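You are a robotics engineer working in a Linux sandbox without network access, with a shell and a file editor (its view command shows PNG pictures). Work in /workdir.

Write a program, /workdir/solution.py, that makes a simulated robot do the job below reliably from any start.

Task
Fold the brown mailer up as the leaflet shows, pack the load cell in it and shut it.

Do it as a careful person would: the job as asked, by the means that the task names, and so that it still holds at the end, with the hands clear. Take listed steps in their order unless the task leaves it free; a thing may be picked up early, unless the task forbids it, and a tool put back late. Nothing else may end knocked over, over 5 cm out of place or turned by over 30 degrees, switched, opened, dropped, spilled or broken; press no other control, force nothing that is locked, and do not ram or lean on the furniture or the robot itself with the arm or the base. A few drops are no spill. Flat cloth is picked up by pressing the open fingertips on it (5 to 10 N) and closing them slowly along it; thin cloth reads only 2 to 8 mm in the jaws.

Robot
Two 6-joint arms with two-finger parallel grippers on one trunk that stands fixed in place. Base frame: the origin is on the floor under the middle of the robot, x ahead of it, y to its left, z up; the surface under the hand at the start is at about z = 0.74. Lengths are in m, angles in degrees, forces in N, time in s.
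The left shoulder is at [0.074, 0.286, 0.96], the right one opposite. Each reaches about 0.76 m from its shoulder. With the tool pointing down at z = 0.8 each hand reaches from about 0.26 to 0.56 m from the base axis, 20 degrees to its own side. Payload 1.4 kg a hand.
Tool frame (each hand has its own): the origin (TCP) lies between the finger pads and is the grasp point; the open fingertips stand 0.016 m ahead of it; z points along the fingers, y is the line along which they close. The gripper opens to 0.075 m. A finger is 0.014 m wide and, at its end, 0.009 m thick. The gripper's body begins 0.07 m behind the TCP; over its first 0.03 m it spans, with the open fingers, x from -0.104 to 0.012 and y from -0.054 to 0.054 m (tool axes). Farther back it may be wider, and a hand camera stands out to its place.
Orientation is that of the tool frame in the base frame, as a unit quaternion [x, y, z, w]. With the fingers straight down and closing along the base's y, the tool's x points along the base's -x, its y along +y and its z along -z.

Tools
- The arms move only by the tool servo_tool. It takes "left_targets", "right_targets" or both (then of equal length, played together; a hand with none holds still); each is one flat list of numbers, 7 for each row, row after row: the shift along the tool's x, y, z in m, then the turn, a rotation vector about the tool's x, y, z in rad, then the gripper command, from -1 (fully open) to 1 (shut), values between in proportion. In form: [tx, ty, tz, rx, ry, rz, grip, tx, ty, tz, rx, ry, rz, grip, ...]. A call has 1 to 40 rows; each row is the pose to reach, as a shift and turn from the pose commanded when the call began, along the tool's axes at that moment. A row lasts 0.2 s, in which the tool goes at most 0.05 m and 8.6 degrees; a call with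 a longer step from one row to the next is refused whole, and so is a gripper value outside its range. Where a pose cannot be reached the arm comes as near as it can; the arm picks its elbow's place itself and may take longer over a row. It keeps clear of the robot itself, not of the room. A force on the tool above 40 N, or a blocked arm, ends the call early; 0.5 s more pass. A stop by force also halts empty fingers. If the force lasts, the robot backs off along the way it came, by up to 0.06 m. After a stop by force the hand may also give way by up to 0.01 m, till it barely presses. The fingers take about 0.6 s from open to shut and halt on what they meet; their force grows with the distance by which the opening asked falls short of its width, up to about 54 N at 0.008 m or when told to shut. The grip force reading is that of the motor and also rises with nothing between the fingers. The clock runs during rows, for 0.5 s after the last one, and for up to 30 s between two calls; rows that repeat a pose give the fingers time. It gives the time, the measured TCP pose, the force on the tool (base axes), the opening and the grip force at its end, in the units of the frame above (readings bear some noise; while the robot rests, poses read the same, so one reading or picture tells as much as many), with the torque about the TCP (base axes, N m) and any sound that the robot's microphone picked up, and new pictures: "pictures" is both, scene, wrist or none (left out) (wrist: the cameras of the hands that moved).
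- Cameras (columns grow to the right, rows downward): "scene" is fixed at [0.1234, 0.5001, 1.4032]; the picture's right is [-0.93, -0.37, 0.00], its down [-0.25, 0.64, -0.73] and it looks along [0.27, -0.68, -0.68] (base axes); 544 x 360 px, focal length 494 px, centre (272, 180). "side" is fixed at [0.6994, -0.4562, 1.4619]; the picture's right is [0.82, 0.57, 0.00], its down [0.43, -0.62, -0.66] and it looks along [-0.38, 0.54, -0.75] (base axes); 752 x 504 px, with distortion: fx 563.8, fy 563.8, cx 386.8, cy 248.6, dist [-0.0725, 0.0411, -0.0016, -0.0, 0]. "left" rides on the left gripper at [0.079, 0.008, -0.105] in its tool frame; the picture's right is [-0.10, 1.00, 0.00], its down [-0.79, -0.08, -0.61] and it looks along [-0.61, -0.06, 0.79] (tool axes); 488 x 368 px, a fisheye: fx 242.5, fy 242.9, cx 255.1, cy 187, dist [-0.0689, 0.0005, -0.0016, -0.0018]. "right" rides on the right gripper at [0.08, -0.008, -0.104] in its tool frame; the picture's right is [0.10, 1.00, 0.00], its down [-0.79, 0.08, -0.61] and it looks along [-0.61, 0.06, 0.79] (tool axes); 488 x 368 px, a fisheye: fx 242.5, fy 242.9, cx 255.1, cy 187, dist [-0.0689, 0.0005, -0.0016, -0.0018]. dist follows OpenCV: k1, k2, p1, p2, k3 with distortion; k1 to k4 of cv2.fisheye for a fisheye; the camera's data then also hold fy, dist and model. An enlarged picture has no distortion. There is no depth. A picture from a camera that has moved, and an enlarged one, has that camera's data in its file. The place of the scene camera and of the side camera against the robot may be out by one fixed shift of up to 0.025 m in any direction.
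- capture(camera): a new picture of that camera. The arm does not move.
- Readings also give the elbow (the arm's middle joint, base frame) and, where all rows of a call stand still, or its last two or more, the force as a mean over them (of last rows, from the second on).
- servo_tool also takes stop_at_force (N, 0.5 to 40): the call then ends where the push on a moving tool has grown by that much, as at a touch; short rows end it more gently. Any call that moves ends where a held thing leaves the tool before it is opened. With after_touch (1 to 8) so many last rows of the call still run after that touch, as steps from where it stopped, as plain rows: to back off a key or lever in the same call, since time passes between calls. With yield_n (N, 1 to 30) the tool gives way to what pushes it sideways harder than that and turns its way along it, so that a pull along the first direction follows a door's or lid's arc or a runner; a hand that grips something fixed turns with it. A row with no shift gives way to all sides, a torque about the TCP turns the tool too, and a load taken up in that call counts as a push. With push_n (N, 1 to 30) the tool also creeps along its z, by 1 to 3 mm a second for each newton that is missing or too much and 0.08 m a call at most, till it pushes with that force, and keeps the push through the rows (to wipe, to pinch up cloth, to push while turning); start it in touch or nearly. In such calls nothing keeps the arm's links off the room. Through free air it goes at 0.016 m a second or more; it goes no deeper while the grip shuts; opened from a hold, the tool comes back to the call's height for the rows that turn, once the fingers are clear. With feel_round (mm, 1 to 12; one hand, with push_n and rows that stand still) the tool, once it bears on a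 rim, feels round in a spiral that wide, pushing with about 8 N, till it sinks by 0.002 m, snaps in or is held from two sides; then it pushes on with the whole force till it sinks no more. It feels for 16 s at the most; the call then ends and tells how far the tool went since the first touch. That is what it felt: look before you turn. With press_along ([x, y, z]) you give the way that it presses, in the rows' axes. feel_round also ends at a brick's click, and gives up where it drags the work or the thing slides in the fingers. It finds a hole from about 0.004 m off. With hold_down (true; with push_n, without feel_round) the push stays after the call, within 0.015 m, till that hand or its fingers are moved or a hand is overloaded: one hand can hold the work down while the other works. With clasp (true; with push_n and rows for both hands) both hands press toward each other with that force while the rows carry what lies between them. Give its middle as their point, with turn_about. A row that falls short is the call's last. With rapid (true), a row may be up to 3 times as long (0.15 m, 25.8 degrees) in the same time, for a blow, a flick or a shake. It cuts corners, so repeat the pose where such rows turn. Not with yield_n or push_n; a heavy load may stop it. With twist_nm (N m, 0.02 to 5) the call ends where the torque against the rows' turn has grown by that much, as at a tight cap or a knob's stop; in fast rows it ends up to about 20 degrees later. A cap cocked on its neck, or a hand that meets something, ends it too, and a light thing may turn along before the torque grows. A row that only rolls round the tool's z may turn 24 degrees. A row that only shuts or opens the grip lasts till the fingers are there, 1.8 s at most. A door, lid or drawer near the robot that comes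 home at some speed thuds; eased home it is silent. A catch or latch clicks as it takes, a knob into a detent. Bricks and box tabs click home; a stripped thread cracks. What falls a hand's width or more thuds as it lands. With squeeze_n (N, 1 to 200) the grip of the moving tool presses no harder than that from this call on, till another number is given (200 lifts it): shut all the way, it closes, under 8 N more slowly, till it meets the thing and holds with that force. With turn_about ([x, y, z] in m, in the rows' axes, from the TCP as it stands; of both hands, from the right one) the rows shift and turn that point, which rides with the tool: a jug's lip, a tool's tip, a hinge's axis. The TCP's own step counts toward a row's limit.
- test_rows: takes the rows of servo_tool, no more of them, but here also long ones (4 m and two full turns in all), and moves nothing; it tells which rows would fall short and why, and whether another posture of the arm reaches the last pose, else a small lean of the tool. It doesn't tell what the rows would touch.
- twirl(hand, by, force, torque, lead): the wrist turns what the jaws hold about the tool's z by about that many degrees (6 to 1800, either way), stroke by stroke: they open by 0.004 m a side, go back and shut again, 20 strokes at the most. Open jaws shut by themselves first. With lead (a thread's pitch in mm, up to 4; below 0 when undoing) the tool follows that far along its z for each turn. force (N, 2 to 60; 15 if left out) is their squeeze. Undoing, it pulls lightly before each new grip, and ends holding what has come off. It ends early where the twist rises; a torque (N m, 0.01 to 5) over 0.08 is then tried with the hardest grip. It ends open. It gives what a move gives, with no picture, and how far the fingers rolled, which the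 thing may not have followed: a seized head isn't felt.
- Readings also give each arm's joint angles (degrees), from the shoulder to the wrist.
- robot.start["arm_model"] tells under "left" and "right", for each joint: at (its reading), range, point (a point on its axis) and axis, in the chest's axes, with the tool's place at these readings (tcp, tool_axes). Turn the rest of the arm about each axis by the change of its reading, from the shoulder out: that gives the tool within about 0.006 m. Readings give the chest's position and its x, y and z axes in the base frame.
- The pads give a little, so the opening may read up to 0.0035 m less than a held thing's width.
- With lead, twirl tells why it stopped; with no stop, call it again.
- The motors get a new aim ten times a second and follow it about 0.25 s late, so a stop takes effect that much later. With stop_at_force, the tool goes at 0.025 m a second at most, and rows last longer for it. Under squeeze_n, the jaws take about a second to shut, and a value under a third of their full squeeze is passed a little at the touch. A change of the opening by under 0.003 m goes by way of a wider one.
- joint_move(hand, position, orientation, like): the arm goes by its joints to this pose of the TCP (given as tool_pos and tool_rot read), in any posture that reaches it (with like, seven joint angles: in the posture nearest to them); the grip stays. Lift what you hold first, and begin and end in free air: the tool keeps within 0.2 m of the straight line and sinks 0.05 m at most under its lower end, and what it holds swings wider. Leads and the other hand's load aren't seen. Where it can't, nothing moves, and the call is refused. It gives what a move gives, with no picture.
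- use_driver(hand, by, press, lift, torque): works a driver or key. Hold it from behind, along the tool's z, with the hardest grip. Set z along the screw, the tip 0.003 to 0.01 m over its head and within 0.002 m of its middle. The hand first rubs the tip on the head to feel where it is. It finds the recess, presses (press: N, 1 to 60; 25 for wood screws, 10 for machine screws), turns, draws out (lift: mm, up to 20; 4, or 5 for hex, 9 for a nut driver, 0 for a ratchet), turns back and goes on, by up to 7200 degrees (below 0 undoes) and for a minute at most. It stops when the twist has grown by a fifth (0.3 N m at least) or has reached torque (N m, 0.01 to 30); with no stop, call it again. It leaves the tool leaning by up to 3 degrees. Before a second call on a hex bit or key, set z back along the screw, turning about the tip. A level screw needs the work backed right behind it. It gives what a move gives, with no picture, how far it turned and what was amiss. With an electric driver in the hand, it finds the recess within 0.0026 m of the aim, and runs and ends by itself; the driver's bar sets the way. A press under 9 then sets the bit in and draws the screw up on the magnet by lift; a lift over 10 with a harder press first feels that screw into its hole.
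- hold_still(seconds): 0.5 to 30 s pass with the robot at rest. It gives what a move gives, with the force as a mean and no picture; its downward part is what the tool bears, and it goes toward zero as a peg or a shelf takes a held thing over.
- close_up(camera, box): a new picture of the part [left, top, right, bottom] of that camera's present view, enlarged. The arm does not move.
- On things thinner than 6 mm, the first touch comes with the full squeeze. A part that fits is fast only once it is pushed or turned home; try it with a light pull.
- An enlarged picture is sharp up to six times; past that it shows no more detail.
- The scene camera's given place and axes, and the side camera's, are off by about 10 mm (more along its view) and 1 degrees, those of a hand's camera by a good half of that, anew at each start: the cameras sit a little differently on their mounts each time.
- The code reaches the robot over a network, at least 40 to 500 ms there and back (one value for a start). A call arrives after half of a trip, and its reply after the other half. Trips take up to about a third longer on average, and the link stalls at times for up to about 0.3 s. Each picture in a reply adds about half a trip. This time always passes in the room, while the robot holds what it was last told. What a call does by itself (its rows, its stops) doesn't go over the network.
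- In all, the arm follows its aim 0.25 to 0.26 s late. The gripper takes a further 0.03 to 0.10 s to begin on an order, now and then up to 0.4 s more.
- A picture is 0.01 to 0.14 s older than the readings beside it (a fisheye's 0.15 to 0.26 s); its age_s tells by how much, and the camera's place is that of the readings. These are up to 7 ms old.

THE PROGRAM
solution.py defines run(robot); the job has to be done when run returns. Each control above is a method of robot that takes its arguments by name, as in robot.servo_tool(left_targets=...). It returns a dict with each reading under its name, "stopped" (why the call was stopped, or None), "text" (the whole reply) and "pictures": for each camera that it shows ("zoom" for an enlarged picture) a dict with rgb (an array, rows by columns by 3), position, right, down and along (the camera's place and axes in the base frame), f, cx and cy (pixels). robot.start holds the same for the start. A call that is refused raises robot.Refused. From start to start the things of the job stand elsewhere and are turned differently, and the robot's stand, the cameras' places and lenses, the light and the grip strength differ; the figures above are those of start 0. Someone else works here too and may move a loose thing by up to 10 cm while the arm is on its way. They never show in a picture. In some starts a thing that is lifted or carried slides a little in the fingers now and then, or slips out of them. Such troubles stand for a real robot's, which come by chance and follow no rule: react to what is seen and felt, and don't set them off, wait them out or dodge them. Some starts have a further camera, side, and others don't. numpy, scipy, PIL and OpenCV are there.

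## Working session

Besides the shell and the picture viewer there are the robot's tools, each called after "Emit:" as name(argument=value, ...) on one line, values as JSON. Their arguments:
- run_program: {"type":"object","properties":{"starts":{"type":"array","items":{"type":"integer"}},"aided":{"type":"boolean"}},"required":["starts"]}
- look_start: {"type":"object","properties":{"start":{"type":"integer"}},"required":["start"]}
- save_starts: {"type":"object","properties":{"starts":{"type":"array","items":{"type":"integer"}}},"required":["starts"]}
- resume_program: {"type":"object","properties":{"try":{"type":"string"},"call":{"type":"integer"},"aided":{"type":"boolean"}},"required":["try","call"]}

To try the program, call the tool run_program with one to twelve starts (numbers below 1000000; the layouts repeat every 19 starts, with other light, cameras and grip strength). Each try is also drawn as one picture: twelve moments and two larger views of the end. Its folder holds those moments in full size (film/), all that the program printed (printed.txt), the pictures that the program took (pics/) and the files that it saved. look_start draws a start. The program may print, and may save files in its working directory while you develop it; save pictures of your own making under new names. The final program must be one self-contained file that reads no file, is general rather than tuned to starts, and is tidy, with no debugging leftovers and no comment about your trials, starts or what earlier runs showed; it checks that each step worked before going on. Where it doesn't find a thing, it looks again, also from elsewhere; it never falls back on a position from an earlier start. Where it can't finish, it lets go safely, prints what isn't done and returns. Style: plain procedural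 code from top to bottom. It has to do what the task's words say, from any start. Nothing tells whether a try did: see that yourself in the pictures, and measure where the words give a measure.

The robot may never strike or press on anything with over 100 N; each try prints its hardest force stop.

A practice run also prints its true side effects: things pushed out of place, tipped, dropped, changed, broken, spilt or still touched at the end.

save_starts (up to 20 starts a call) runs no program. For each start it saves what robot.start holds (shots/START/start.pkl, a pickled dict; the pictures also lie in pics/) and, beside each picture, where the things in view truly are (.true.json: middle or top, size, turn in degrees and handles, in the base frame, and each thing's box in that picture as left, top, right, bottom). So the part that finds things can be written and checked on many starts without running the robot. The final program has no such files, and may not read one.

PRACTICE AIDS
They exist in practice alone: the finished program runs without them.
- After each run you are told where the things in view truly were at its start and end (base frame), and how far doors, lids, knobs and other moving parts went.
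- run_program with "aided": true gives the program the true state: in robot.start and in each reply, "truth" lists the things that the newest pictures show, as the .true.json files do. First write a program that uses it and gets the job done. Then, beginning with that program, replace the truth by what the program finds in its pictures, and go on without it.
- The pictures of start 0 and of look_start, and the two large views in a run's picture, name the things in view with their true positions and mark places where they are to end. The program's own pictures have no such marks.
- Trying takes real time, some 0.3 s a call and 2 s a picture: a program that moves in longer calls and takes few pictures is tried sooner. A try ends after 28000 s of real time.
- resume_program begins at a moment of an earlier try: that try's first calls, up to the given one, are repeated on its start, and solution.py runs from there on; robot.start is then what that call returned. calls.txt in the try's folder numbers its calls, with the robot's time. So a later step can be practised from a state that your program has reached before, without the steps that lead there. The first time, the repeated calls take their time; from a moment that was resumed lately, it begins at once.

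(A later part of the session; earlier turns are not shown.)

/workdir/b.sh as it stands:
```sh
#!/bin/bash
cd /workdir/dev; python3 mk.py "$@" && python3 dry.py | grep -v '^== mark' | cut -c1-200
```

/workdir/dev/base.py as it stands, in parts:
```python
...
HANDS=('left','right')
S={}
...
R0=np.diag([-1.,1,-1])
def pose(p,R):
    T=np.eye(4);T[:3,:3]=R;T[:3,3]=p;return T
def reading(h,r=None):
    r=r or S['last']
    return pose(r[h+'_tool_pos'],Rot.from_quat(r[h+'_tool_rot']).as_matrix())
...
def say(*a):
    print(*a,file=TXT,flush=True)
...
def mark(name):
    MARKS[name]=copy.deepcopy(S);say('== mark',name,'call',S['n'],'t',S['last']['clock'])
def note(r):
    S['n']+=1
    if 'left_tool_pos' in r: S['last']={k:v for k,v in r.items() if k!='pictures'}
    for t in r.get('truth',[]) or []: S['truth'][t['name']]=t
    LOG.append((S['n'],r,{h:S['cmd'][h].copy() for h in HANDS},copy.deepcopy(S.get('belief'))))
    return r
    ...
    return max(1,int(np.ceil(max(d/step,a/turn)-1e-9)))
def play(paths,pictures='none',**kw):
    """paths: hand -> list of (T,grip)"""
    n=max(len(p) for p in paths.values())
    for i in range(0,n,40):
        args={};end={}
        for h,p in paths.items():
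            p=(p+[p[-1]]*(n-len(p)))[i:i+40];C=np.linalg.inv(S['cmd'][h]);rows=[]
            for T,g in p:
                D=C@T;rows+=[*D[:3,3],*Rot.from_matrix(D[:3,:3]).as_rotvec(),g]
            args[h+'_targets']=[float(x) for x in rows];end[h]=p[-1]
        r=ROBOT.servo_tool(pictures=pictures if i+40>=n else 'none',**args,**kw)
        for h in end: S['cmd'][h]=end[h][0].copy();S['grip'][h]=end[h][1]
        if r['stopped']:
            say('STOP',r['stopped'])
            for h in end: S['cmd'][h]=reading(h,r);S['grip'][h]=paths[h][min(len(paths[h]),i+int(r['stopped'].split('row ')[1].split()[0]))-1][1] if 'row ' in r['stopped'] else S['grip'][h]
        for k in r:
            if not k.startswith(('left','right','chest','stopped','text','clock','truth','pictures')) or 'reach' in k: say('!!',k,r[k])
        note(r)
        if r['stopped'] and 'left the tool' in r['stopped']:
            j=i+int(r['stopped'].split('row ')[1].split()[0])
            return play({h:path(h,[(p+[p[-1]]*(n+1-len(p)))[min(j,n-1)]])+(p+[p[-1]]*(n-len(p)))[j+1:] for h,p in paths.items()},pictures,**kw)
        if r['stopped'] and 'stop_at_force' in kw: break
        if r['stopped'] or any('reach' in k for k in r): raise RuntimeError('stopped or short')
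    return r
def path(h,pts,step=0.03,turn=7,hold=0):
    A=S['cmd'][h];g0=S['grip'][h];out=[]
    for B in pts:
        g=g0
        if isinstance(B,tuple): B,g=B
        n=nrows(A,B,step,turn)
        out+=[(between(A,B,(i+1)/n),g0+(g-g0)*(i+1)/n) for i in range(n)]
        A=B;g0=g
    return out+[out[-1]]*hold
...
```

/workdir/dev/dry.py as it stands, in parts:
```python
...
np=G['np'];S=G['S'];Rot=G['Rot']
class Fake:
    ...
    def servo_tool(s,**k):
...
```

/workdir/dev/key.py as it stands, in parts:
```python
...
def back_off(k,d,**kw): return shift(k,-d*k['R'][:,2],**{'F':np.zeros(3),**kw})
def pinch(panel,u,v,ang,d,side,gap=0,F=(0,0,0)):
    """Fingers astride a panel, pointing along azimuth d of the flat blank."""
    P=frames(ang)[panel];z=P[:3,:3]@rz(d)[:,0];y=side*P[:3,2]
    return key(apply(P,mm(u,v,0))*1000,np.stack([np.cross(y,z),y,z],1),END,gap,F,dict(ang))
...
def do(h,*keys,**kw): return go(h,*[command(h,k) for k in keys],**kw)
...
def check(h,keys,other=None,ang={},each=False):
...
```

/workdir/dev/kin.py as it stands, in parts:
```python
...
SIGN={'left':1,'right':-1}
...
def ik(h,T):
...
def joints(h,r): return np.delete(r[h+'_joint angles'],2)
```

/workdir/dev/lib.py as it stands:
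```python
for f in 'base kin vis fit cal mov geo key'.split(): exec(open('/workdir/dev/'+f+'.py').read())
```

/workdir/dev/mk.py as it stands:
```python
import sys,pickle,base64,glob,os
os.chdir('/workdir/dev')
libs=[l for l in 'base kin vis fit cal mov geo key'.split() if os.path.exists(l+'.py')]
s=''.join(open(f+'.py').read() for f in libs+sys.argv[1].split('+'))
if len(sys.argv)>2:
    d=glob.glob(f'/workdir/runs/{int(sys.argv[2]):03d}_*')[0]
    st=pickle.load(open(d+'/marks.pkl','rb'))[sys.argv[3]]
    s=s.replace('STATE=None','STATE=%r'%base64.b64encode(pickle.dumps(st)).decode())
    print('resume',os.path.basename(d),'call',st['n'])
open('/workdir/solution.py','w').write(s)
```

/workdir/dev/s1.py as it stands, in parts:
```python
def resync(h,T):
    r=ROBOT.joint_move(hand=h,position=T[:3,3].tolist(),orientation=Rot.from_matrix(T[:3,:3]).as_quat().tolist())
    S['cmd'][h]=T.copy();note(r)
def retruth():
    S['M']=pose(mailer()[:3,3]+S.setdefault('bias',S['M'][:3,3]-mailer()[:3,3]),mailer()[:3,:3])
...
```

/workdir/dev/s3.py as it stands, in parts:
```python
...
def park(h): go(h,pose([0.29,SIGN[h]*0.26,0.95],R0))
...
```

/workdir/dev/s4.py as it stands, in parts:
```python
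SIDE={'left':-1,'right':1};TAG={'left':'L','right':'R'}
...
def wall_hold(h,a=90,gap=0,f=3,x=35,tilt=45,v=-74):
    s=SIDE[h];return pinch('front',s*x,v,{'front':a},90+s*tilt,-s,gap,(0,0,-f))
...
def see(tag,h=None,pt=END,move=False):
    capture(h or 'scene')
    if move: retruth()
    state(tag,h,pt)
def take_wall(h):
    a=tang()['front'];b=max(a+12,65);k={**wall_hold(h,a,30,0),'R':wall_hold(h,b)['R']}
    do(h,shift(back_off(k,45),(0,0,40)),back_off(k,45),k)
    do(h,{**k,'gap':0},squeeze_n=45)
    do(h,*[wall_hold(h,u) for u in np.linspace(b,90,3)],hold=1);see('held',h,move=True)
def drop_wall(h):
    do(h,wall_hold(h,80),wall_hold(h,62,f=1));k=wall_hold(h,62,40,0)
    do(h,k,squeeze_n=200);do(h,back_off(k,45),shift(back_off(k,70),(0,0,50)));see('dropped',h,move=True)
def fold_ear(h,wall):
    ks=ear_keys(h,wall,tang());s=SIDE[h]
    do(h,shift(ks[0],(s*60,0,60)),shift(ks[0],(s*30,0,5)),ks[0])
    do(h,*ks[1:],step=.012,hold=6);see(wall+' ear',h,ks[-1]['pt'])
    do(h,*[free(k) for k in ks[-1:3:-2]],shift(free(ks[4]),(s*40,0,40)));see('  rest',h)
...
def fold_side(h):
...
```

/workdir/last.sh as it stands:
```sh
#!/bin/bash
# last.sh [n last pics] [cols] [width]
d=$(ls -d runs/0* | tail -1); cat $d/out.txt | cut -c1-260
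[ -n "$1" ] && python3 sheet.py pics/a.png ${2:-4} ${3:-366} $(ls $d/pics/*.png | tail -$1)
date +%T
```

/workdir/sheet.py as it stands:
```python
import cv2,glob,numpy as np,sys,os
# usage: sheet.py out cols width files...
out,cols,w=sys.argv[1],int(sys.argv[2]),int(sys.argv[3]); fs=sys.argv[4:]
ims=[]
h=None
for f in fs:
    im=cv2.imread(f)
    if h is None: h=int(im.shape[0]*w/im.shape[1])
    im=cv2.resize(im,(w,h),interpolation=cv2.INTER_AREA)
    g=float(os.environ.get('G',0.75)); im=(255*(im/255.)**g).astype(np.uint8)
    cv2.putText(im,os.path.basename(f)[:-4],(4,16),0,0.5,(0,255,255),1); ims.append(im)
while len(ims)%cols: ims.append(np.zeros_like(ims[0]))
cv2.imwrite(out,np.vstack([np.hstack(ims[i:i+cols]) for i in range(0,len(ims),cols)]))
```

Emit:
resume_program(try="041_start10", call=178, aided=true)

```text
start 10: the program ran to its end; ended at 356 s after 25 calls; force stops 0; side effects: none; picture: runs/042_start10/film.png
truly, at the start (base frame, m): brown mailer middle [0.4, 0.043, 0.741], turned -73.0 degrees; load cell middle [0.547, -0.141, 0.758], turned 27.0 degrees; brown mailer inside top [0.404, 0.044, 0.743], turned -73.0 degrees; brown mailer left front ear middle [0.31, 0.108, 0.741], turned to -0.0 degrees (shut 90.0, open 0.0); red cable nut middle [0.435, -0.377, 0.897], turned -90.0 degrees; brown mailer left outer wall middle [0.371, 0.137, 0.741], turned to -0.0 degrees (shut 90.0, open 0.0); cable bushing middle [0.435, -0.377, 0.881], turned -90.0 degrees; brown mailer left wall top middle [0.363, 0.163, 0.741], turned to -0.0 degrees (shut 90.0, open 0.0); brown mailer front wall middle [0.335, 0.023, 0.741], turned to 0.0 degrees (shut 90.0, open 0.0); blue head plate middle [0.435, -0.377, 0.869], turned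 -90.0 degrees; brown mailer left inner wall middle [0.355, 0.189, 0.741], turned to -0.0 degrees (shut 90.0, open 0.0); rubber middle [0.435, -0.377, 0.855], turned -90.0 degrees; neck disc middle [0.435, -0.377, 0.842], turned -90.0 degrees; brown mailer left back ear middle [0.438, 0.148, 0.741], turned to 0.0 degrees (shut 90.0, open 0.0); rubber middle [0.435, -0.377, 0.83], turned -90.0 degrees; brown mailer back wall middle [0.466, 0.064, 0.741], turned to -0.0 degrees (shut 90.0, open 0.0)
truly, at the end (base frame, m): brown mailer middle [0.448, 0.115, 0.741], turned -74.0 degrees; load cell middle [0.544, -0.101, 0.758], turned 30.0 degrees; brown mailer inside top [0.452, 0.116, 0.743], turned -74.0 degrees; red cable nut middle [0.435, -0.377, 0.897], turned -90.0 degrees; cable bushing middle [0.435, -0.377, 0.881], turned -90.0 degrees; blue head plate middle [0.435, -0.377, 0.869], turned -90.0 degrees; rubber middle [0.435, -0.377, 0.855], turned -90.0 degrees; brown mailer left inner wall middle [0.425, 0.194, 0.798], turned to 44.4 degrees (shut 90.0, open 0.0); brown mailer left wall top middle [0.419, 0.214, 0.783], turned to 53.9 degrees (shut 90.0, open 0.0); neck disc middle [0.435, -0.377, 0.842], turned -90.0 degrees; rubber middle [0.435, -0.377, 0.83], turned -90.0 degrees; brown mailer left front ear middle [0.398, 0.177, 0.767], turned to 76.8 degrees (shut 90.0, open 0.0); neck disc middle [0.435, -0.377, 0.817], turned -90.0 degrees; rubber middle [0.435, -0.377, 0.805], turned -90.0 degrees; brown mailer left outer wall middle [0.423, 0.2, 0.76], turned to 50.1 degrees (shut 90.0, open 0.0); neck disc middle [0.435, -0.377, 0.792], turned -90.0 degrees
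truly, parts that move: brown mailer left front ear turns from 90 (shut) to 0 (open) degrees: -0 at the start, -0 to 94.8 on the way, 76.8 at the end; brown mailer left outer wall turns from 90 (shut) to 0 (open) degrees: -0 at the start, -0 to 90.7 on the way, 50.1 at the end; brown mailer left wall top turns from 90 (shut) to 0 (open) degrees: -0 at the start, -0 to 97.1 on the way, 53.9 at the end; brown mailer front wall turns from 90 (shut) to 0 (open) degrees: 0 at the start, 0 to 89.6 on the way, 79.4 at the end; brown mailer left inner wall turns from 90 (shut) to 0 (open) degrees: -0 at the start, -0 to 83.7 on the way, 44.4 at the end; brown mailer left back ear turns from 90 (shut) to 0 (open) degrees: 0 at the start, 0 to 143.8 on the way, 77.9 at the end; brown mailer back wall turns from 90 (shut) to 0 (open) degrees: -0 at the start, -0 to 63.8 on the way, 62.4 at the end; brown mailer right inner wall turns from 90 (shut) to 0 (open) degrees: 97.7 at the start, 97.5 to 97.7 on the way, 97.5 at the end
```

```bash
cd /workdir; ./last.sh 6 3 488
```

```text
up t 329.9 l [-85.4   6.4  91.4] F [-1.3 -0.7 -1. ] | outerL=74.0 topL=6.1 front=86.6 innerL=5.2 back=63.0 topR=81.5 | [0.455, 0.112, 0.742] -76.0 0
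over t 334.4 l [-54.4  11.3  32.9] F [-0.5  0.5 -5.7] | outerL=85.7 topL=95.0 front=86.6 innerL=13.5 back=63.0 topR=81.5 | [0.455, 0.112, 0.742] -76.0 0
== mark over call 187 t 334.4
down 36.8 t 337.7 l [-46.7   4.7  28.1] F [ 0.   1.7 -7.2] | outerL=89.0 topL=96.6 front=86.7 innerL=29.4 back=63.0 topR=81.5 | [0.455, 0.112, 0.742] -76.0 0
shut 15.1 t 339.3 l [-56.5   5.2  26.9] F [-1.   1.9 -6.3] | outerL=88.6 topL=87.8 front=86.8 innerL=75.8 back=63.0 topR=81.5 | [0.455, 0.111, 0.741] -77.0 0
seated 19.3 t 342.5 l [-60.3   2.4  30.9] F [-2.   1.2 -5.5] | outerL=90.7 topL=80.5 front=86.7 innerL=83.7 back=63.0 topR=81.5 | [0.452, 0.113, 0.742] -76.0 1
out t 345.1 l [-63.6 -21.4  99.2] F [-0.5 -0.1 -3.1] | outerL=50.6 topL=54.1 front=86.8 innerL=44.6 back=63.0 topR=81.5 | [0.454, 0.112, 0.742] -76.0 0
== mark sideL call 197 t 345.1
lreach=16@0 ldeck=182@0 ltable=8@0 l_wingL=-1@0 rreach=47@0 rdeck=159@0 rtable=40@0 r_innerR=40@0 hands=142@0
lreach=15@0 ldeck=184@0 ltable=21@0 l_wingL=-1@0 rreach=47@0 rdeck=159@0 rtable=40@0 r_innerR=40@0 hands=119@0
lreach=15@0 ldeck=182@0 ltable=24@0 l_wingL=-1@0 rreach=47@0 rdeck=159@0 rtable=40@0 r_innerR=40@0 hands=112@0
lreach=14@0 ldeck=180@0 ltable=27@0 l_wingL=-1@0 rreach=47@0 rdeck=159@0 rtable=40@0 r_innerR=40@0 hands=105@0
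lreach=14@0 ldeck=178@0 ltable=32@0 l_wingL=-1@0 rreach=47@0 rdeck=159@0 rtable=40@0 r_wingR=36@0 hands=95@0
lreach=13@0 ldeck=175@0 ltable=35@0 l_wingL=-1@0 rreach=47@0 rdeck=159@0 rtable=40@0 r_flap=23@0 hands=87@0
dropped t 351.4 r [ 84.9 -81.1 118. ] F [ 1.  -0.6  1.4] | outerL=50.1 topL=53.9 front=79.4 innerL=44.4 back=62.4 topR=81.6 | [0.448, 0.115, 0.741] -74.0 0
== mark tray call 203 t 356.0
== mark end call 203 t 356.0
09:56:37
```

```bash
cd /workdir; cat > dev/errs.py <<'E'
import sys,glob
exec(open('/workdir/dev/lib.py').read())
L=pickle.load(open(glob.glob('/workdir/runs/%03d_*'%int(sys.argv[1]))[0]+'/log.pkl','rb'));h=sys.argv[2]
for n,r,c,_ in L:
    if h+'_tool_pos' in r:
        q=ik(h,c[h])[0];print(n,r['clock'],q,joints(h,r)-q,(reading(h,r)[:3,3]-c[h][:3,3])*1000,r[h+'_wrist_force'])
E
cd dev; python3 errs.py 42 left; cd ..; ./last.sh 6 3 488 >/dev/null
```

```text
179 322.4 [-25.9  55.2  94.6  45.6  35.2 -20.6] [ 0.8  0.5 -2.9  1.5 -2.2 -1.6] [13.2 -2.8  7.8] [-3.6, -2.1, 2.6]
180 324.0 [-25.9  55.2  94.6  45.6  35.2 -20.6] [ 0.9  0.6 -2.9  1.4 -2.2 -1.6] [13.5 -3.4  7.1] [-0.3, 1.0, 1.0]
181 325.0 [-20.3  52.4 100.2  34.8  34.3 -10.9] [ 0.8  0.8 -2.2  0.4 -2.3 -1.1] [10.8 -4.4  5. ] [-0.6, 1.0, 0.2]
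182 326.1 [-20.5  50.  102.   35.9  33.4 -11.2] [ 0.8  1.  -1.9 -0.1 -1.9 -0.5] [ 9.7 -4.2  1.9] [2.8, 1.6, -1.9]
183 328.7 [ -5.9  21.8 130.   -4.5  47.3  10. ] [-0.2  0.3 -0.5 -1.4 -1.7  0.3] [ 5.5 -1.8  5.2] [2.0, 1.4, -1.0]
184 329.9 [ -5.9  21.8 130.   -4.5  47.3  10. ] [-0.2  0.3 -0.5 -1.6 -1.7  0.3] [ 6.2 -1.6  5.5] [1.5, 0.3, -0.8]
186 334.4 [  3.3  32.  132.3 -17.   65.6  19.7] [ 0.  -1.4 -1.1 -3.  -3.5  1. ] [ 19.6 -10.8  22.3] [-1.2, 0.3, 3.2]
188 337.7 [ 20.4  30.2 123.2   2.6 102.2  33.8] [-0.2 -2.2  0.1 -2.7 -1.3 -0.9] [15.4 -7.7 16.6] [-1.6, 2.7, -1.3]
190 339.3 [ 20.8  30.7 121.4   5.9 106.8  34.9] [-0.3 -2.1  0.4 -2.6 -2.4 -0.7] [11.8 -9.2 14. ] [-3.0, 3.4, 1.3]
192 340.7 [ 20.   30.1 119.7  11.4 105.8  34.1] [ 0.1 -1.5  0.4 -4.2 -1.4  0. ] [ 17.2 -11.2  11.8] [-0.3, -0.5, -1.3]
193 342.5 [ 24.5  36.  109.2  24.4 116.4  41.8] [-0.3 -2.4  0.3 -2.4 -2.3 -1.6] [12.  -9.5 13.5] [-1.3, 2.0, 0.6]
195 343.7 [ 22.4  31.6 114.1  16.3 112.4  37.6] [ 0.3 -1.5 -0.  -1.8 -1.4 -0.4] [  9.5 -10.   10.8] [-0.5, -0.2, -0.7]
196 345.1 [ 23.6  15.6 121.1  22.  107.9  37.5] [-0.4 -1.6  0.6 -2.6 -0.6 -0.8] [ 9.8 -3.   9.5] [2.3, -0.5, -0.3]
198 347.4 [  8.3   1.5 109.9  68.6  90.    8.3] [-1.  -1.6  1.2 -2.  -1.3 -1.6] [3.  1.1 0.5] [-2.6, -2.4, -3.1]
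199 349.0 [  8.3   1.5 109.9  68.6  90.    8.3] [-1.  -1.6  1.2 -2.  -1.2 -1.6] [3.1 1.2 0.5] [0.2, -1.3, -0.5]
200 349.8 [  8.3   1.5 109.9  68.6  90.    8.3] [-1.  -1.6  1.2 -2.  -1.2 -1.6] [3.1 1.2 0.6] [-0.9, -0.7, -1.2]
201 351.4 [  8.3   1.5 109.9  68.6  90.    8.3] [-1.  -1.6  1.2 -2.  -1.2 -1.6] [3.2 1.2 0.6] [-0.6, 0.3, -1.6]
203 356.0 [  8.3   1.5 109.9  68.6  90.    8.3] [-1.  -1.6  1.2 -2.  -1.2 -1.6] [3.3 1.3 0.8] [-0.8, -0.5, -0.9]
```

View /workdir/pics/a.png

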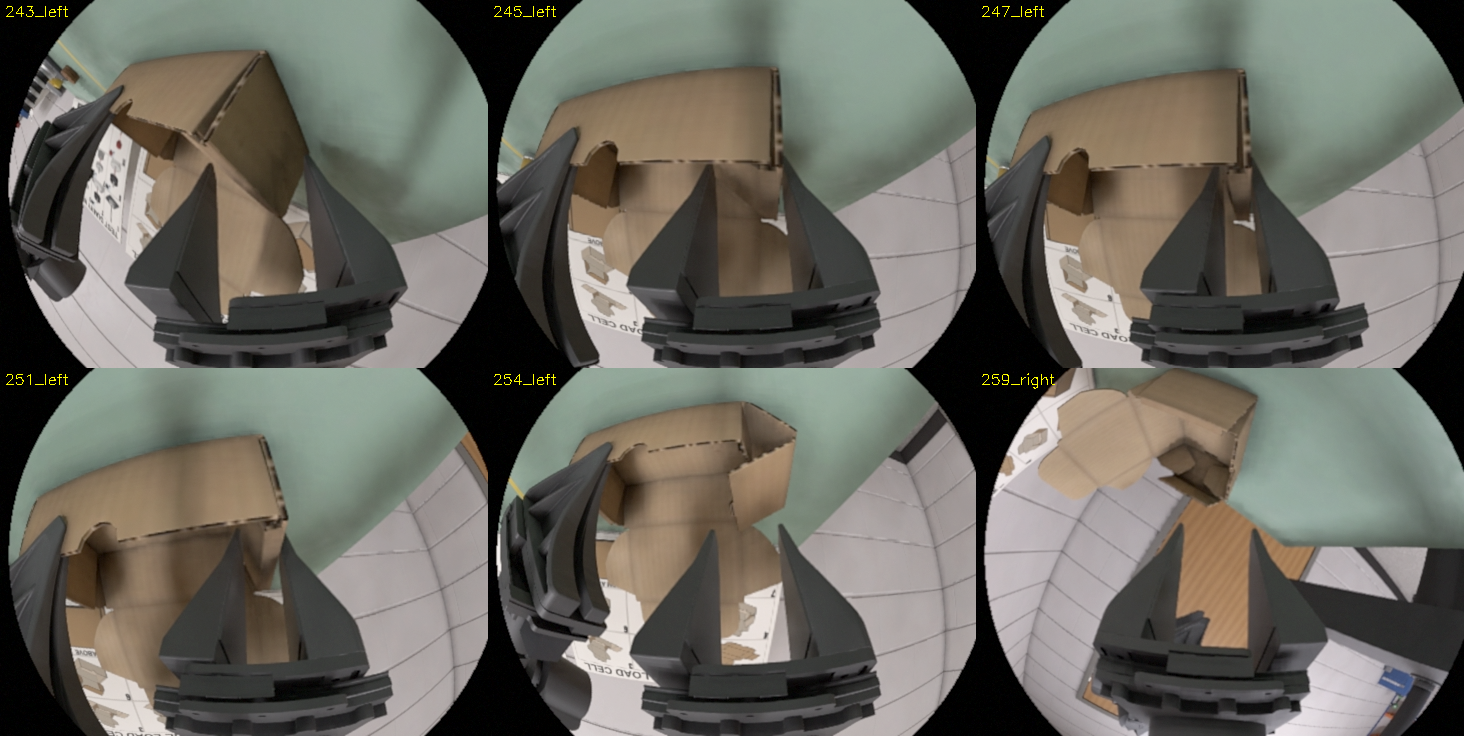

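```bash
cd /workdir; cat runs/008_start10/out.txt | cut -c1-150 | head -60; cd dev; python3 errs.py 33 left | head -40 | cut -c1-140; python3 errs.py 35 right | cut -c1-140
```

```text
jm left t 1.2 read [272.2 301.7 999.4] err [ 2.2  1.7 -0.6] rot [ 0.7 -0.1  0.1] F [5.8, -1.6, 3.7]
jm right t 2.5 read [ 272.8 -299.6  999. ] err [ 2.8  0.4 -1. ] rot [ 0.3 -0.3  0.1] F [5.2, -0.8, 2.1]
left [-0.2 -0.4  0.4  0.  -0.3  0.2]
left [ 0.1  0.1 -0.1  0.1  0.3 -0.2]
left [-0.2 -0.2 -0.1  0.4 -0.2  0.1]
left [ 0.1  0.4  0.1 -0.  -0.4 -0.3]
left [ 0.1 -0.3  0.2 -0.2  0.3  0.2]
left [-0.3  0.4 -0.4  0.3 -0.5 -0.1]
right [-0.2 -0.6  0.7 -0.6 -0.1  0.1]
right [-0.2  0.5 -0.2  0.2 -0.3  0. ]
right [ 0.2 -0.5  0.2  0.   0.3 -0.1]
right [-0.2  0.7  0.   0.3  0.3  0.3]
right [-0.2 -0.7  0.6 -0.4 -0.1 -0. ]
right [ 0.1  0.4 -0.4  0.4  0.4  0.3]
cal [ 8.5 -0.1 -1.2] {'left': array([ 1.8, -0.9,  1.1, -3. ,  0.6, -2.1]), 'right': array([-0.4, -0.1,  0.8,  0.8,  3.4,  1.6])} [-1.8 -0.3 13.6 -0.2 
[1.5 1.4 0.7 0.6 0.7 1. ] 3.1202605038481437 [ 0.3  0.  -0.2  0.   0.2  0.  -0.2  0. ]
== mark cal call 16 t 48.2
left 3 [-2.4 -2.4 -2.3  0.8 -1.8 -2.1] [6.2, -5.0, -0.3]
left -3 [1.  5.7 1.2 2.4 1.9 0.6] [0.3, -0.3, -2.7]
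left -2.75 [ 1.3  3.1  1.  -1.9  1.2 -1.8] [-5.5, 4.4, -1.9]
left -2.5 [-1.2  0.7 -0.3 -2.  -0.8 -4.2] [3.6, -1.0, 1.0]
left -2.25 [-1.9 -1.9  1.9 -4.5 -1.5 -1.7] [-2.8, 2.7, -0.9]
left -2 [-2.3 -1.9 -3.7  0.8 -3.5 -2.9] [0.8, -0.4, 0.9]
left -1.5 [ 0.2 -2.5 -3.4 -0.8  0.5  0.5] [0.3, 0.7, 1.3]
left -1 [-0.2 -2.8 -0.3 -0.9  1.3 -1.5] [-2.9, 2.9, -0.6]
left 0 [-1.4 -5.2  1.2 -2.6 -1.3 -1.7] [7.5, -3.8, -0.1]
left 1 [-3.7 -4.3  0.5 -2.2 -2.2 -1.7] [6.2, -3.1, 0.0]
left 0.5 [-0.5  1.5  3.4 -2.1  1.  -1.9] [-6.0, 2.7, -1.2]
left 0 [1.2 4.  3.5 1.  2.1 3.5] [1.6, -1.2, -0.8]
left -0.5 [ 1.1  3.2  2.8 -0.4  1.4  2.4] [8.9, -5.4, -0.7]
left -1 [ 0.2  5.   0.8  0.7  0.2 -0.4] [2.0, -2.3, -0.2]
left -1 [ 0.2  5.1  0.9  0.6  0.2 -0.4]
right 3 [-1.9 -6.7  3.  -3.1 -3.5 -4.1] [0.8, 0.1, 0.9]
right -3 [1.9 3.7 1.9 1.9 3.6 0.1] [-8.8, -3.6, -1.9]
right -2.75 [ 0.   0.4  0.5 -3.  -1.7 -1.4] [2.3, 1.3, 0.3]
right -2.5 [-1.  -0.2  0.7 -3.7 -0.8 -0.6] [-0.5, -1.2, 0.4]
right -2.25 [-1.5 -2.5 -0.3 -1.9 -2.6 -2.2] [-0.7, -0.7, 2.7]
right -2 [-2.5 -3.4  0.3 -0.7 -3.4 -0.9] [-8.5, -4.4, -0.9]
right -1.5 [-0.5 -2.2 -0.5 -3.  -0.8 -3.6] [0.0, -0.7, 0.2]
right -1 [-1.4 -2.7 -1.2 -1.1 -3.6 -1.7] [1.6, 0.3, 1.3]
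right 0 [-2.6 -4.5  2.3 -1.8 -1.2 -2.6] [-9.2, -5.4, -1.0]
right 1 [-1.3 -5.5  0.5 -4.3 -1.1 -3.1] [4.3, 2.3, 1.2]
right 0.5 [ 1.1 -0.8  2.   1.6  2.   2.9] [6.9, 4.9, -0.7]
right 0 [ 2.1  4.  -0.2  3.2  1.   0.9] [-3.0, -1.8, -1.6]
right -0.5 [ 1.1  4.1 -0.1  1.2  0.5  3.7] [8.4, 7.1, -0.1]
right -1 [2.7 4.4 2.3 1.7 4.1 1.3] [-5.3, -1.9, -2.7]
right -1 [2.7 4.7 0.9 2.8 4.1 1.3]
== mark end call 50 t 99.1
74 161.9 [  8.3   1.5 109.9  68.6  90.    8.3] [-0.2  0.5  0.2 -0.2 -0.1 -0.1] [-0.1  0.6 -2.6] [-3.4, 0.0, -2.9]
75 163.8 [  8.3   1.5 109.9  68.6  90.    8.3] [-0.   0.5  0.1 -0.1 -0.2 -0.1] [-0.1 -0.2 -2.5] [-0.6, 0.2, -1.9]
76 165.7 [  8.3   1.5 109.9  68.6  90.    8.3] [-0.   0.5  0.1 -0.1 -0.2 -0.1] [ 0.  -0.2 -2.4] [0.2, 1.0, -1.4]
77 170.4 [  8.3   1.5 109.9  68.6  90.    8.3] [-0.   0.5  0.1 -0.1 -0.2 -0.1] [ 0.1 -0.2 -2.2] [-0.2, -0.3, -1.4]
78 171.8 [  8.3   1.5 109.9  68.6  90.    8.3] [-0.   0.5  0.1 -0.1 -0.2 -0.1] [ 0.2 -0.2 -2.2] [-0.4, 0.3, -1.3]
79 173.1 [  8.3   1.5 109.9  68.6  90.    8.3] [-0.   0.5  0.1 -0.1 -0.2 -0.1] [ 0.2 -0.2 -2.1] [0.2, 0.0, -1.5]
81 176.9 [  8.3   1.5 109.9  68.6  90.    8.3] [-0.   0.5  0.  -0.1 -0.1 -0.1] [ 0.3 -0.3 -2. ] [0.2, -0.1, -0.8]
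82 181.1 [  8.3   1.5 109.9  68.6  90.    8.3] [-0.   0.5  0.  -0.1 -0.1 -0.1] [ 0.1 -0.3 -2. ] [-0.4, -0.7, -0.7]
83 182.8 [  8.3   1.5 109.9  68.6  90.    8.3] [-0.   0.5  0.  -0.1 -0.1 -0.1] [ 0.1 -0.4 -1.9] [-0.9, -0.6, -0.6]
84 184.6 [  8.3   1.5 109.9  68.6  90.    8.3] [-0.   0.5  0.  -0.1 -0.1 -0.1] [ 0.2 -0.4 -1.9] [0.4, 0.4, -1.5]
86 187.6 [  8.3   1.5 109.9  68.6  90.    8.3] [-0.   0.5  0.  -0.1 -0.1 -0.1] [ 0.2 -0.4 -1.8] [-0.1, 1.1, -1.0]
88 191.7 [ -2.1  29.7 130.   10.4  42.7 -60.7] [-0.1 -0.3 -0.   0.2 -0.3 -0.3] [ 0.6 -0.2  2.2] [-5.3, -0.4, 2.0]
89 196.2 [  7.2  34.1 121.    8.4  44.4 -48.1] [-0.4  0.3 -0.1 -2.   0.9 -0.4] [ 9.   3.9 -1.4] [6.4, 1.7, -5.7]
91 198.2 [ -6.6  28.5 117.   29.3  41.9 -67.2] [ 0.3  0.3  0.4 -0.7  0.3  0.5] [-1.4 -1.  -3.3] [0.8, -1.2, -2.2]
93 201.0 [ -1.4  42.3 109.7   3.7  48.1 -55.2] [-0.3 -0.3  0.1 -0.3 -0.4 -0. ] [1.4 0.9 2.6] [0.8, 1.0, 0.5]
94 205.1 [  8.2  36.7 119.1  -8.2  53.2 -44.8] [-0.1 -0.3  0.2  0.2 -0.1  0.1] [-0.8  0.2  1.1] [-0.9, -0.6, 0.9]
96 207.1 [ -5.3  29.2 115.9  13.8  46.5 -59.9] [0.2 0.3 0.  0.2 0.3 0.1] [-2.  -0.3 -2.9] [0.4, -1.9, -2.7]
98 210.3 [  8.3   1.5 109.9  68.6  90.    8.3] [-0.2  0.3  0.  -0.1 -0.3 -0.4] [ 0.2  0.3 -0.9] [-0.7, 0.2, -1.7]
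99 211.9 [  8.3   1.5 109.9  68.6  90.    8.3] [-0.1  0.3  0.  -0.1 -0.3 -0.4] [ 0.3 -0.2 -1. ] [0.1, 0.0, -1.5]
100 213.3 [  8.3   1.5 109.9  68.6  90.    8.3] [-0.1  0.3  0.  -0.1 -0.3 -0.4] [ 0.3 -0.2 -1. ] [-1.4, 1.5, -1.4]
101 214.9 [  8.3   1.5 109.9  68.6  90.    8.3] [-0.1  0.3  0.  -0.1 -0.3 -0.4] [ 0.4 -0.2 -1. ] [-0.3, 0.6, -0.9]
103 219.2 [  8.3   1.5 109.9  68.6  90.    8.3] [-0.1  0.3  0.  -0.1 -0.3 -0.4] [ 0.3 -0.2 -1.2] [0.2, 0.4, 0.3]
104 223.7 [ 14.4  23.9 148.8 -29.2  55.4 -65.7] [-0.  -0.2  0.2 -0.  -0.3 -0.1] [-1.5 -0.7  0.5] [-0.6, 0.7, 1.9]
105 225.3 [ 14.4  23.9 148.8 -29.2  55.4 -65.7] [-0.1 -0.2 -0.3 -1.2 -0.1 -0.3] [ 7.1 -1.1  5. ] [0.6, -0.7, 1.8]
106 227.1 [  9.4  31.8 120.   18.4  48.  -66.9] [ 0.2 -1.2 -0.1 -1.8 -1.  -0.5] [10.1 -5.7  9.6] [-4.0, -1.4, 3.4]
108 231.7 [  9.4  31.8 120.   18.4  48.  -66.9] [ 0.2 -1.2 -0.1 -1.8 -1.  -0.4] [10.1 -5.7  9.6] [-1.5, -1.1, 2.5]
109 236.1 [  9.4  31.8 120.   18.4  48.  -66.9] [-0.1 -1.1 -0.6 -1.4 -0.9 -0.2] [12.  -3.9 10. ] [-0.8, 1.4, 3.5]
111 238.1 [  9.4  31.8 120.   18.4  48.  -66.9] [-0.1 -1.1 -0.5 -1.4 -0.9 -0.2] [11.9 -3.9 10. ] [-0.9, 0.9, 3.1]
113 240.7 [  9.4  31.8 120.   18.4  48.  -66.9] [-0.1 -1.1 -0.5 -1.4 -0.9 -0.2] [11.8 -3.8  9.9] [-0.5, 0.2, 2.7]
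114 244.7 [  9.4  31.8 120.   18.4  48.  -66.9] [-0.4 -1.1 -0.5 -1.3 -0.9 -0.1] [11.9 -2.4  9.8] [-0.7, 1.5, 3.8]
116 246.7 [  9.4  31.8 120.   18.4  48.  -66.9] [-0.3 -1.1 -0.5 -1.3 -0.9 -0.1] [11.8 -2.5  9.7] [-0.3, 1.7, 2.3]
126 255.8 [15.2 50.1 92.3 10.5 33.5 12.3] [-0.3  0.8  0.   0.3  0.8  0. ] [-0.3 -3.3 -7.5] [4.1, -0.6, -2.1]
127 257.2 [19.9 42.3 99.6  1.4 42.1 15.7] [-0.4  0.7  0.4 -0.2  0.7 -0. ] [ 0.8 -4.7 -8.2] [2.7, -1.2, -1.1]
128 258.7 [ 25.8  37.8 103.6  -6.   52.4  18.5] [-0.3  0.6  0.3  0.7  0.6 -0.1] [-1.5 -4.7 -8.7] [2.2, -0.7, -1.7]
129 259.7 [ 25.8  37.8 103.6  -6.   52.4  18.5] [-0.3  0.6  0.3  0.7  0.6 -0.1] [-1.5 -4.6 -8.8] [1.4, -0.2, -0.3]
130 261.1 [30.3 39.2 98.4 -1.6 59.7 21.1] [-0.7 -0.4  1.4  0.9  0.4 -0.5] [ -3.4 -10.5  -6.9] [-2.8, -4.6, -0.8]
131 262.3 [31.  42.5 97.3 -2.4 60.8 21.4] [-0.3 -0.9  0.6  0.7 -0.1 -0.1] [-0.9 -3.7  3. ] [-3.2, -4.0, 2.8]
133 263.7 [31.8 45.3 96.9 -3.6 62.5 21.9] [-0.6 -1.  -0.1  0.3 -0.3 -0. ] [ 5.4 -2.7  9.4] [-0.8, -2.8, 2.2]
135 266.0 [31.3 48.3 97.  -5.7 63.4 21.5] [-0.1 -0.8 -0.1 -1.  -1.   0.4] [ 4.6  4.4 11.4] [-4.7, -3.0, 4.1]
137 267.4 [31.6 49.4 97.5 -4.8 66.6 21.2] [ 0.  -1.4 -0.5 -1.9 -1.9  0.8] [ 7.5 11.3 20.7] [-0.3, 0.1, 3.4]
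139 268.8 [34.1 48.1 96.3  0.7 75.9 22.3] [ 0.1 -0.6 -0.3 -3.3 -1.7  0.4] [ 9.5 13.8 15. ] [3.0, 2.3, 2.0]
141 270.2 [36.8 47.4 93.5  5.8 84.2 24.2] [ 0.3 -0.2 -0.4 -1.9 -1.2  0.5] [ 4.4 11.5  8.2] [-5.8, -4.1, 2.8]
143 271.6 [39.3 48.1 89.6 12.5 92.9 26.4] [ 0.3 -0.5 -0.2 -1.9 -1.4  0.3] [ 3.7 12.1  9.2] [-2.9, -0.1, 1.0]
145 273.1 [41.7 48.8 84.7 17.5 98.7 29.9] [ 0.   0.1 -0.1  0.1 -0.   0. ] [0. 0. 0.] [6.3, 6.6, -1.2]
```

```bash
cd /workdir/dev; python3 errs.py 41 right | sed -n 1,7p | cut -c1-140; python3 - <<'E'
s=open('base.py').read()
a=s.index('def play(');b=s.index('def path(')
s=s[:a]+'''def play(paths,pictures='none',**kw):
    """paths: hand -> list of (T,grip)"""
    n=max(len(p) for p in paths.values())
    paths={h:p+[p[-1]]*(n-len(p)) for h,p in paths.items()}
    args={};m=min(n,40)
    for h,p in paths.items():
        C=np.linalg.inv(S['cmd'][h]);rows=[]
        for T,g in p[:m]:
            D=C@T;rows+=[*D[:3,3],*Rot.from_matrix(D[:3,:3]).as_rotvec(),g]
        args[h+'_targets']=[float(x) for x in rows]
    r=ROBOT.servo_tool(pictures=pictures if m==n else 'none',**args,**kw)
    if r['stopped']: say('STOP',r['stopped']);m=int(r['stopped'].split('row ')[1].split()[0]) if 'row ' in r['stopped'] else m
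    for h,p in paths.items(): S['cmd'][h]=p[m-1][0].copy();S['grip'][h]=p[m-1][1]
    for k in r:
        if not k.startswith(('left','right','chest','stopped','text','clock','truth','pictures')) or 'reach' in k: say('!!',k,r[k])
    rest={h:p[m:] for h,p in paths.items()}
    if r['stopped']:
        aims={h:(S['cmd'][h],S['grip'][h]) for h in HANDS}
        S['cmd']={h:reading(h,r) for h in HANDS};note(r)
        if 'stop_at_force' in kw: return r
        if 'left the tool' not in r['stopped']: raise RuntimeError('stopped')
        back={h:path(h,[aims[h]]) for h in HANDS};k=max(len(p) for p in back.values())
        return play({h:back[h]+[aims[h]]*(k-len(back[h]))+rest.get(h,[]) for h in HANDS},pictures,**kw)
    note(r)
    if any('reach' in k for k in r): raise RuntimeError('short')
    return play(rest,pictures,**kw) if m<n else r
'''+s[b:]
open('base.py','w').write(s)
E
cat > e15.py <<'E'
def main():
    for h in HANDS: resync(h,pose([0.29,SIGN[h]*0.27,0.95],R0))
    take_wall('right');fold_ear('left','back');mark('earsL')
    S['only']=['outerL','topL','innerL','front','back','topR','lid']
    fold_side('left');mark('sideL')
    park('left');drop_wall('right');park('right');mark('tray')
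E
cd ..;./b.sh s1+s3+s4+e15 41 oneside
```

```text
163 289.3 [ 46.8  41.2  84.   29.6 105.5  34.9] [ 0.1  0.1  0.5 -0.9 -0.3 -0.4] [-0.5  1.2 -2.8] [4.5, 4.0, -0.5]
164 292.3 [  8.3   1.5 109.9  68.6  90.    8.3] [0.6 0.3 0.1 0.  0.3 0.3] [-1.   1.9 -1.3] [-0.9, 1.4, -2.9]
165 293.9 [  8.3   1.5 109.9  68.6  90.    8.3] [ 0.6  0.3  0.1 -0.1  0.2  0.3] [-0.6  1.7 -1.3] [1.1, 1.4, -1.9]
166 295.3 [  8.3   1.5 109.9  68.6  90.    8.3] [ 0.6  0.3  0.1 -0.1  0.2  0.3] [-0.5  1.7 -1.3] [0.3, 0.6, -1.4]
167 296.9 [  8.3   1.5 109.9  68.6  90.    8.3] [ 0.6  0.3  0.1 -0.1  0.2  0.3] [-0.5  1.7 -1.3] [0.3, 0.5, -1.1]
169 300.7 [  8.3   1.5 109.9  68.6  90.    8.3] [ 0.6  0.3  0.1 -0.1  0.2  0.3] [-0.3  1.8 -1.2] [0.1, 0.3, -0.6]
170 305.4 [ 36.1  48.3  87.5  18.7  47.3 -54.6] [ 0.2 -0.4  0.5 -0.1 -0.1 -0.2] [-2.8  1.   1.3] [-8.3, -5.8, 1.4]
resume 041_start10 call 169
DRY 174 {'ltable': 5}
DRY 178 {'rtable': 2}
DRY 179 {'rtable': 2}
DRY 187 {'hands': 1}
```

Emit:
resume_program(try="041_start10", call=169, aided=true)

```text
start 10: the program ran to its end; ended at 359 s after 36 calls; force stops 0; side effects: none; picture: runs/043_start10/film.png
truly, at the start (base frame, m): brown mailer middle [0.4, 0.043, 0.741], turned -73.0 degrees; load cell middle [0.547, -0.141, 0.758], turned 27.0 degrees; brown mailer inside top [0.404, 0.044, 0.743], turned -73.0 degrees; brown mailer left front ear middle [0.31, 0.108, 0.741], turned to -0.0 degrees (shut 90.0, open 0.0); red cable nut middle [0.435, -0.377, 0.897], turned -90.0 degrees; brown mailer left outer wall middle [0.371, 0.137, 0.741], turned to -0.0 degrees (shut 90.0, open 0.0); cable bushing middle [0.435, -0.377, 0.881], turned -90.0 degrees; brown mailer left wall top middle [0.363, 0.163, 0.741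], turned to -0.0 degrees (shut 90.0, open 0.0); brown mailer front wall middle [0.335, 0.023, 0.741], turned to 0.0 degrees (shut 90.0, open 0.0); blue head plate middle [0.435, -0.377, 0.869], turned -90.0 degrees; brown mailer left inner wall middle [0.355, 0.189, 0.741], turned to -0.0 degrees (shut 90.0, open 0.0); rubber middle [0.435, -0.377, 0.855], turned -90.0 degrees; neck disc middle [0.435, -0.377, 0.842], turned -90.0 degrees; brown mailer left back ear middle [0.438, 0.148, 0.741], turned to 0.0 degrees (shut 90.0, open 0.0); rubber middle [0.435, -0.377, 0.83], turned -90.0 degrees; brown mailer back wall middle [0.466, 0.064, 0.741], turned to -0.0 degrees (shut 90.0, open 0.0)
truly, at the end (base frame, m): brown mailer middle [0.456, 0.119, 0.742], turned -77.0 degrees; load cell middle [0.544, -0.101, 0.758], turned 30.0 degrees; brown mailer inside top [0.46, 0.12, 0.743], turned -77.0 degrees; red cable nut middle [0.435, -0.377, 0.897], turned -90.0 degrees; cable bushing middle [0.435, -0.377, 0.881], turned -90.0 degrees; blue head plate middle [0.435, -0.377, 0.869], turned -90.0 degrees; rubber middle [0.435, -0.377, 0.855], turned -90.0 degrees; neck disc middle [0.435, -0.377, 0.842], turned -90.0 degrees; rubber middle [0.435, -0.377, 0.83], turned -90.0 degrees; neck disc middle [0.435, -0.377, 0.817], turned -90.0 degrees; brown mailer left front ear middle [0.409, 0.184, 0.767], turned to 76.1 degrees (shut 90.0, open 0.0); brown mailer left inner wall middle [0.421, 0.266, 0.752], turned to -0.6 degrees (shut 90.0, open 0.0); rubber middle [0.435, -0.377, 0.805], turned -90.0 degrees; neck disc middle [0.435, -0.377, 0.792], turned -90.0 degrees; brown mailer left wall top middle [0.426, 0.241, 0.743], turned to 20.4 degrees (shut 90.0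, open 0.0); rubber middle [0.435, -0.377, 0.78], turned -90.0 degrees
truly, parts that move: brown mailer left front ear turns from 90 (shut) to 0 (open) degrees: -0 at the start, -0 to 90.3 on the way, 76.1 at the end; brown mailer left outer wall turns from 90 (shut) to 0 (open) degrees: -0 at the start, -0 to 3.3 on the way, -0 at the end; brown mailer left wall top turns from 90 (shut) to 0 (open) degrees: -0 at the start, -0 to 20.4 on the way, 20.4 at the end; brown mailer front wall turns from 90 (shut) to 0 (open) degrees: 0 at the start, 0 to 89.4 on the way, 79.1 at the end; brown mailer left inner wall turns from 90 (shut) to 0 (open) degrees: -0 at the start, -0.6 to 10.5 on the way, -0.6 at the end; brown mailer left back ear turns from 90 (shut) to 0 (open) degrees: 0 at the start, 0 to 1 on the way, 0.9 at the end; brown mailer back wall turns from 90 (shut) to 0 (open) degrees: -0 at the start, -0 to 63.8 on the way, 62.7 at the end; brown mailer right inner wall turns from 90 (shut) to 0 (open) degrees: 97.7 at the start, 97.5 to 97.7 on the way, 97.5 at the end
```

```bash
cd /workdir; ./last.sh 6 3 488
```

```text
held t 310.1 r [ 35.6 -45.7  31.9] F [-0.1  0.3 -3.2] | fearL=76 front=89 back=63 outerR=89 fearR=90 bearR=89 topR=82 innerR=98 | [0.459, 0.11, 0.742] -80.0 0
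back ear t 318.4 l [-44.8  44.6  25.8] F [ 0.7  0.7 -1.2] | fearL=76 front=89 back=63 outerR=89 fearR=90 bearR=89 topR=82 innerR=98 | [0.459, 0.11, 0.742] -80.0 0
  rest t 320.4 l [-131.3   31.7   59.6] F [-0.3 -0.2  1.1] | fearL=76 front=89 back=63 outerR=89 fearR=90 bearR=89 topR=82 innerR=98 | [0.459, 0.11, 0.742] -80.0 0
== mark earsL call 180 t 320.4
up t 331.5 l [-87.4  -4.3  84.1] F [0.2 0.3 0.1] | topL=20.4 front=85.7 back=63.2 topR=81.5 | [0.46, 0.115, 0.742] -78.0 0
over t 336.1 l [-65.6  -0.2  19.9] F [ 1.7  1.5 -5.1] | topL=20.4 front=85.7 back=63.2 topR=81.5 | [0.46, 0.115, 0.742] -78.0 0
== mark over call 189 t 336.1
down 38.3 t 339.8 l [-59.2  -7.9  11.5] F [ 0.1  0.3 -0.9] | topL=20.4 front=85.7 back=63.2 topR=81.5 | [0.46, 0.115, 0.742] -78.0 0
shut 10.3 t 341.4 l [-66.8  -5.4  12.4] F [-0.6  0.3 -0.2] | topL=20.4 front=85.7 back=63.2 topR=81.5 | [0.46, 0.115, 0.742] -78.0 0
seated 6.9 t 345.1 l [-70.9  -7.9  12.7] F [-0.2  0.2 -3.8] | topL=20.4 front=86.3 back=63.2 topR=81.5 | [0.458, 0.115, 0.741] -77.0 0
out t 348.1 l [-70.9 -38.1  73.9] F [ 0.1 -0.9  1.2] | topL=20.4 front=86.3 back=63.2 topR=81.5 | [0.458, 0.115, 0.741] -77.0 0
== mark sideL call 199 t 348.1
dropped t 354.3 r [ 88.  -81.7 117.2] F [ 1.1 -0.8  1.6] | topL=20.4 front=79.1 back=62.7 topR=81.6 | [0.456, 0.119, 0.742] -77.0 0
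== mark tray call 205 t 358.7
== mark end call 205 t 358.7
10:00:23
```

```bash
cd /workdir; cat >> dev/s4.py <<'E'
def lid_hold(h,back,lid=0,gap=0,x=45,v=135,tilt=50):
    s=SIDE[h];return pinch('lid',s*x,v,{'back':back,'lid':lid},270-s*tilt,s,gap)
E
cat > dev/e15.py <<'E'
def main():
    for h in HANDS: resync(h,pose([0.29,SIGN[h]*0.27,0.95],R0))
    S['only']=['outerR','topR','innerR','front','back','lid'];retruth()
    take_wall('left');h='right'
    k=lid_hold(h,63,gap=40);say(check(h,[k,lid_hold(h,90),lid_hold(h,90,30)],wall_hold('left')))
    do(h,back_off(k,80),k);do(h,lid_hold(h,63),squeeze_n=30);see('held',h)
    for b in (68,73,78,83,88,93):
        do(h,lid_hold(h,b),step=.008,hold=1);see(str(b),h)
    k=lid_hold(h,88,gap=50);do(h,k,squeeze_n=200);see('open',h);do(h,back_off(k,80));see('free',h)
    park(h);drop_wall('left');mark('backup')
E
./b.sh s1+s3+s4+e15 41 oneside
```

```text
resume 041_start10 call 169
rreach=-192@0 rdeck=109@0 rtable=68@0 r_flap=-1@1 lreach=46@0 ldeck=140@0 ltable=40@0 l_flap=-1@2 hands=39@2
  File "solution.py", line 33, in run
  File "solution.py", line 629, in main
  File "solution.py", line 431, in do
  File "solution.py", line 429, in command
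    if ik(h,C)[1]<0.5 or m<-5: raise RuntimeError(f'out of reach {h} {q} {k["p"]}')
RuntimeError: out of reach right [ 19.9  79.9  13.   98.8  32.6 -73.9] [106.3 108.7 128.3]
```

Emit:
resume_program(try="041_start10", call=169, aided=true)

```text
start 10: the program ran to its end; ended at 310 s after 6 calls; force stops 0; side effects: cell box front is still touched; cell box left front ear is still touched; picture: runs/044_start10/film.png
truly, at the start (base frame, m): brown mailer middle [0.4, 0.043, 0.741], turned -73.0 degrees; load cell middle [0.547, -0.141, 0.758], turned 27.0 degrees; brown mailer inside top [0.404, 0.044, 0.743], turned -73.0 degrees; brown mailer left front ear middle [0.31, 0.108, 0.741], turned to -0.0 degrees (shut 90.0, open 0.0); red cable nut middle [0.435, -0.377, 0.897], turned -90.0 degrees; brown mailer left outer wall middle [0.371, 0.137, 0.741], turned to -0.0 degrees (shut 90.0, open 0.0); cable bushing middle [0.435, -0.377, 0.881], turned -90.0 degrees; brown mailer left wall top middle [0.363, 0.163, 0.741], turned to -0.0 degrees (shut 90.0, open 0.0); brown mailer front wall middle [0.335, 0.023, 0.741], turned to 0.0 degrees (shut 90.0, open 0.0); blue head plate middle [0.435, -0.377, 0.869], turned -90.0 degrees; brown mailer left inner wall middle [0.355, 0.189, 0.741], turned to -0.0 degrees (shut 90.0, open 0.0); rubber middle [0.435, -0.377, 0.855], turned -90.0 degrees; neck disc middle [0.435, -0.377, 0.842], turned -90.0 degrees; brown mailer left back ear middle [0.438, 0.148, 0.741], turned to 0.0 degrees (shut 90.0, open 0.0); rubber middle [0.435, -0.377, 0.83], turned -90.0 degrees; brown mailer back wall middle [0.466, 0.064, 0.741], turned to -0.0 degrees (shut 90.0, open 0.0)
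truly, at the end (base frame, m): brown mailer middle [0.461, 0.108, 0.742], turned -81.0 degrees; load cell middle [0.544, -0.101, 0.758], turned 30.0 degrees; brown mailer inside top [0.465, 0.108, 0.743], turned -81.0 degrees; brown mailer left front ear middle [0.419, 0.182, 0.765], turned to 56.4 degrees (shut 90.0, open 0.0); brown mailer front wall middle [0.417, 0.1, 0.766], turned to 89.4 degrees (shut 90.0, open 0.0); brown mailer left outer wall middle [0.445, 0.204, 0.742], turned to 0.6 degrees (shut 90.0, open 0.0); brown mailer left wall top middle [0.44, 0.232, 0.742], turned to 1.0 degrees (shut 90.0, open 0.0); brown mailer left back ear middle [0.5, 0.204, 0.762], turned to 0.9 degrees (shut 90.0, open 0.0); brown mailer left inner wall middle [0.436, 0.258, 0.743], turned to 0.3 degrees (shut 90.0, open 0.0); brown mailer back wall middle [0.515, 0.117, 0.764], turned to 63.1 degrees (shut 90.0, open 0.0); brown mailer right front ear middle [0.447, 0.034, 0.765], turned to 89.3 degrees (shut 90.0, open 0.0); brown mailer right inner wall middle [0.471, 0.042, 0.768], turned to 97.6 degrees (shut 90.0, open 0.0); brown mailer right wall top middle [0.472, 0.038, 0.791], turned to 81.5 degrees (shut 90.0, open 0.0); brown mailer left lid wing middle [0.532, 0.2, 0.823], turned to 0.8 degrees (shut 90.0, open 0.0); brown mailer right outer wall middle [0.473, 0.035, 0.766], turned to 89.4 degrees (shut 90.0, open 0.0); brown mailer lid middle [0.545, 0.122, 0.823], turned to -0.7 degrees (shut 90.0, open 0.0)
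truly, parts that move: brown mailer left front ear turns from 90 (shut) to 0 (open) degrees: -0 at the start, -0 to 76 on the way, 56.4 at the end; brown mailer left outer wall turns from 90 (shut) to 0 (open) degrees: -0 at the start, -0 to 0.6 on the way, 0.6 at the end; brown mailer left wall top turns from 90 (shut) to 0 (open) degrees: -0 at the start, -0 to 1.1 on the way, 1 at the end; brown mailer front wall turns from 90 (shut) to 0 (open) degrees: 0 at the start, 0 to 89.4 on the way, 89.4 at the end; brown mailer left inner wall turns from 90 (shut) to 0 (open) degrees: -0 at the start, -0 to 0.3 on the way, 0.3 at the end; brown mailer left back ear turns from 90 (shut) to 0 (open) degrees: 0 at the start, 0 to 0.9 on the way, 0.9 at the end; brown mailer back wall turns from 90 (shut) to 0 (open) degrees: -0 at the start, -0 to 63.2 on the way, 63.1 at the end; brown mailer right front ear turns from 90 (shut) to 0 (open) degrees: 89.2 at the start, 89.2 to 89.3 on the way, 89.3 at the end
```

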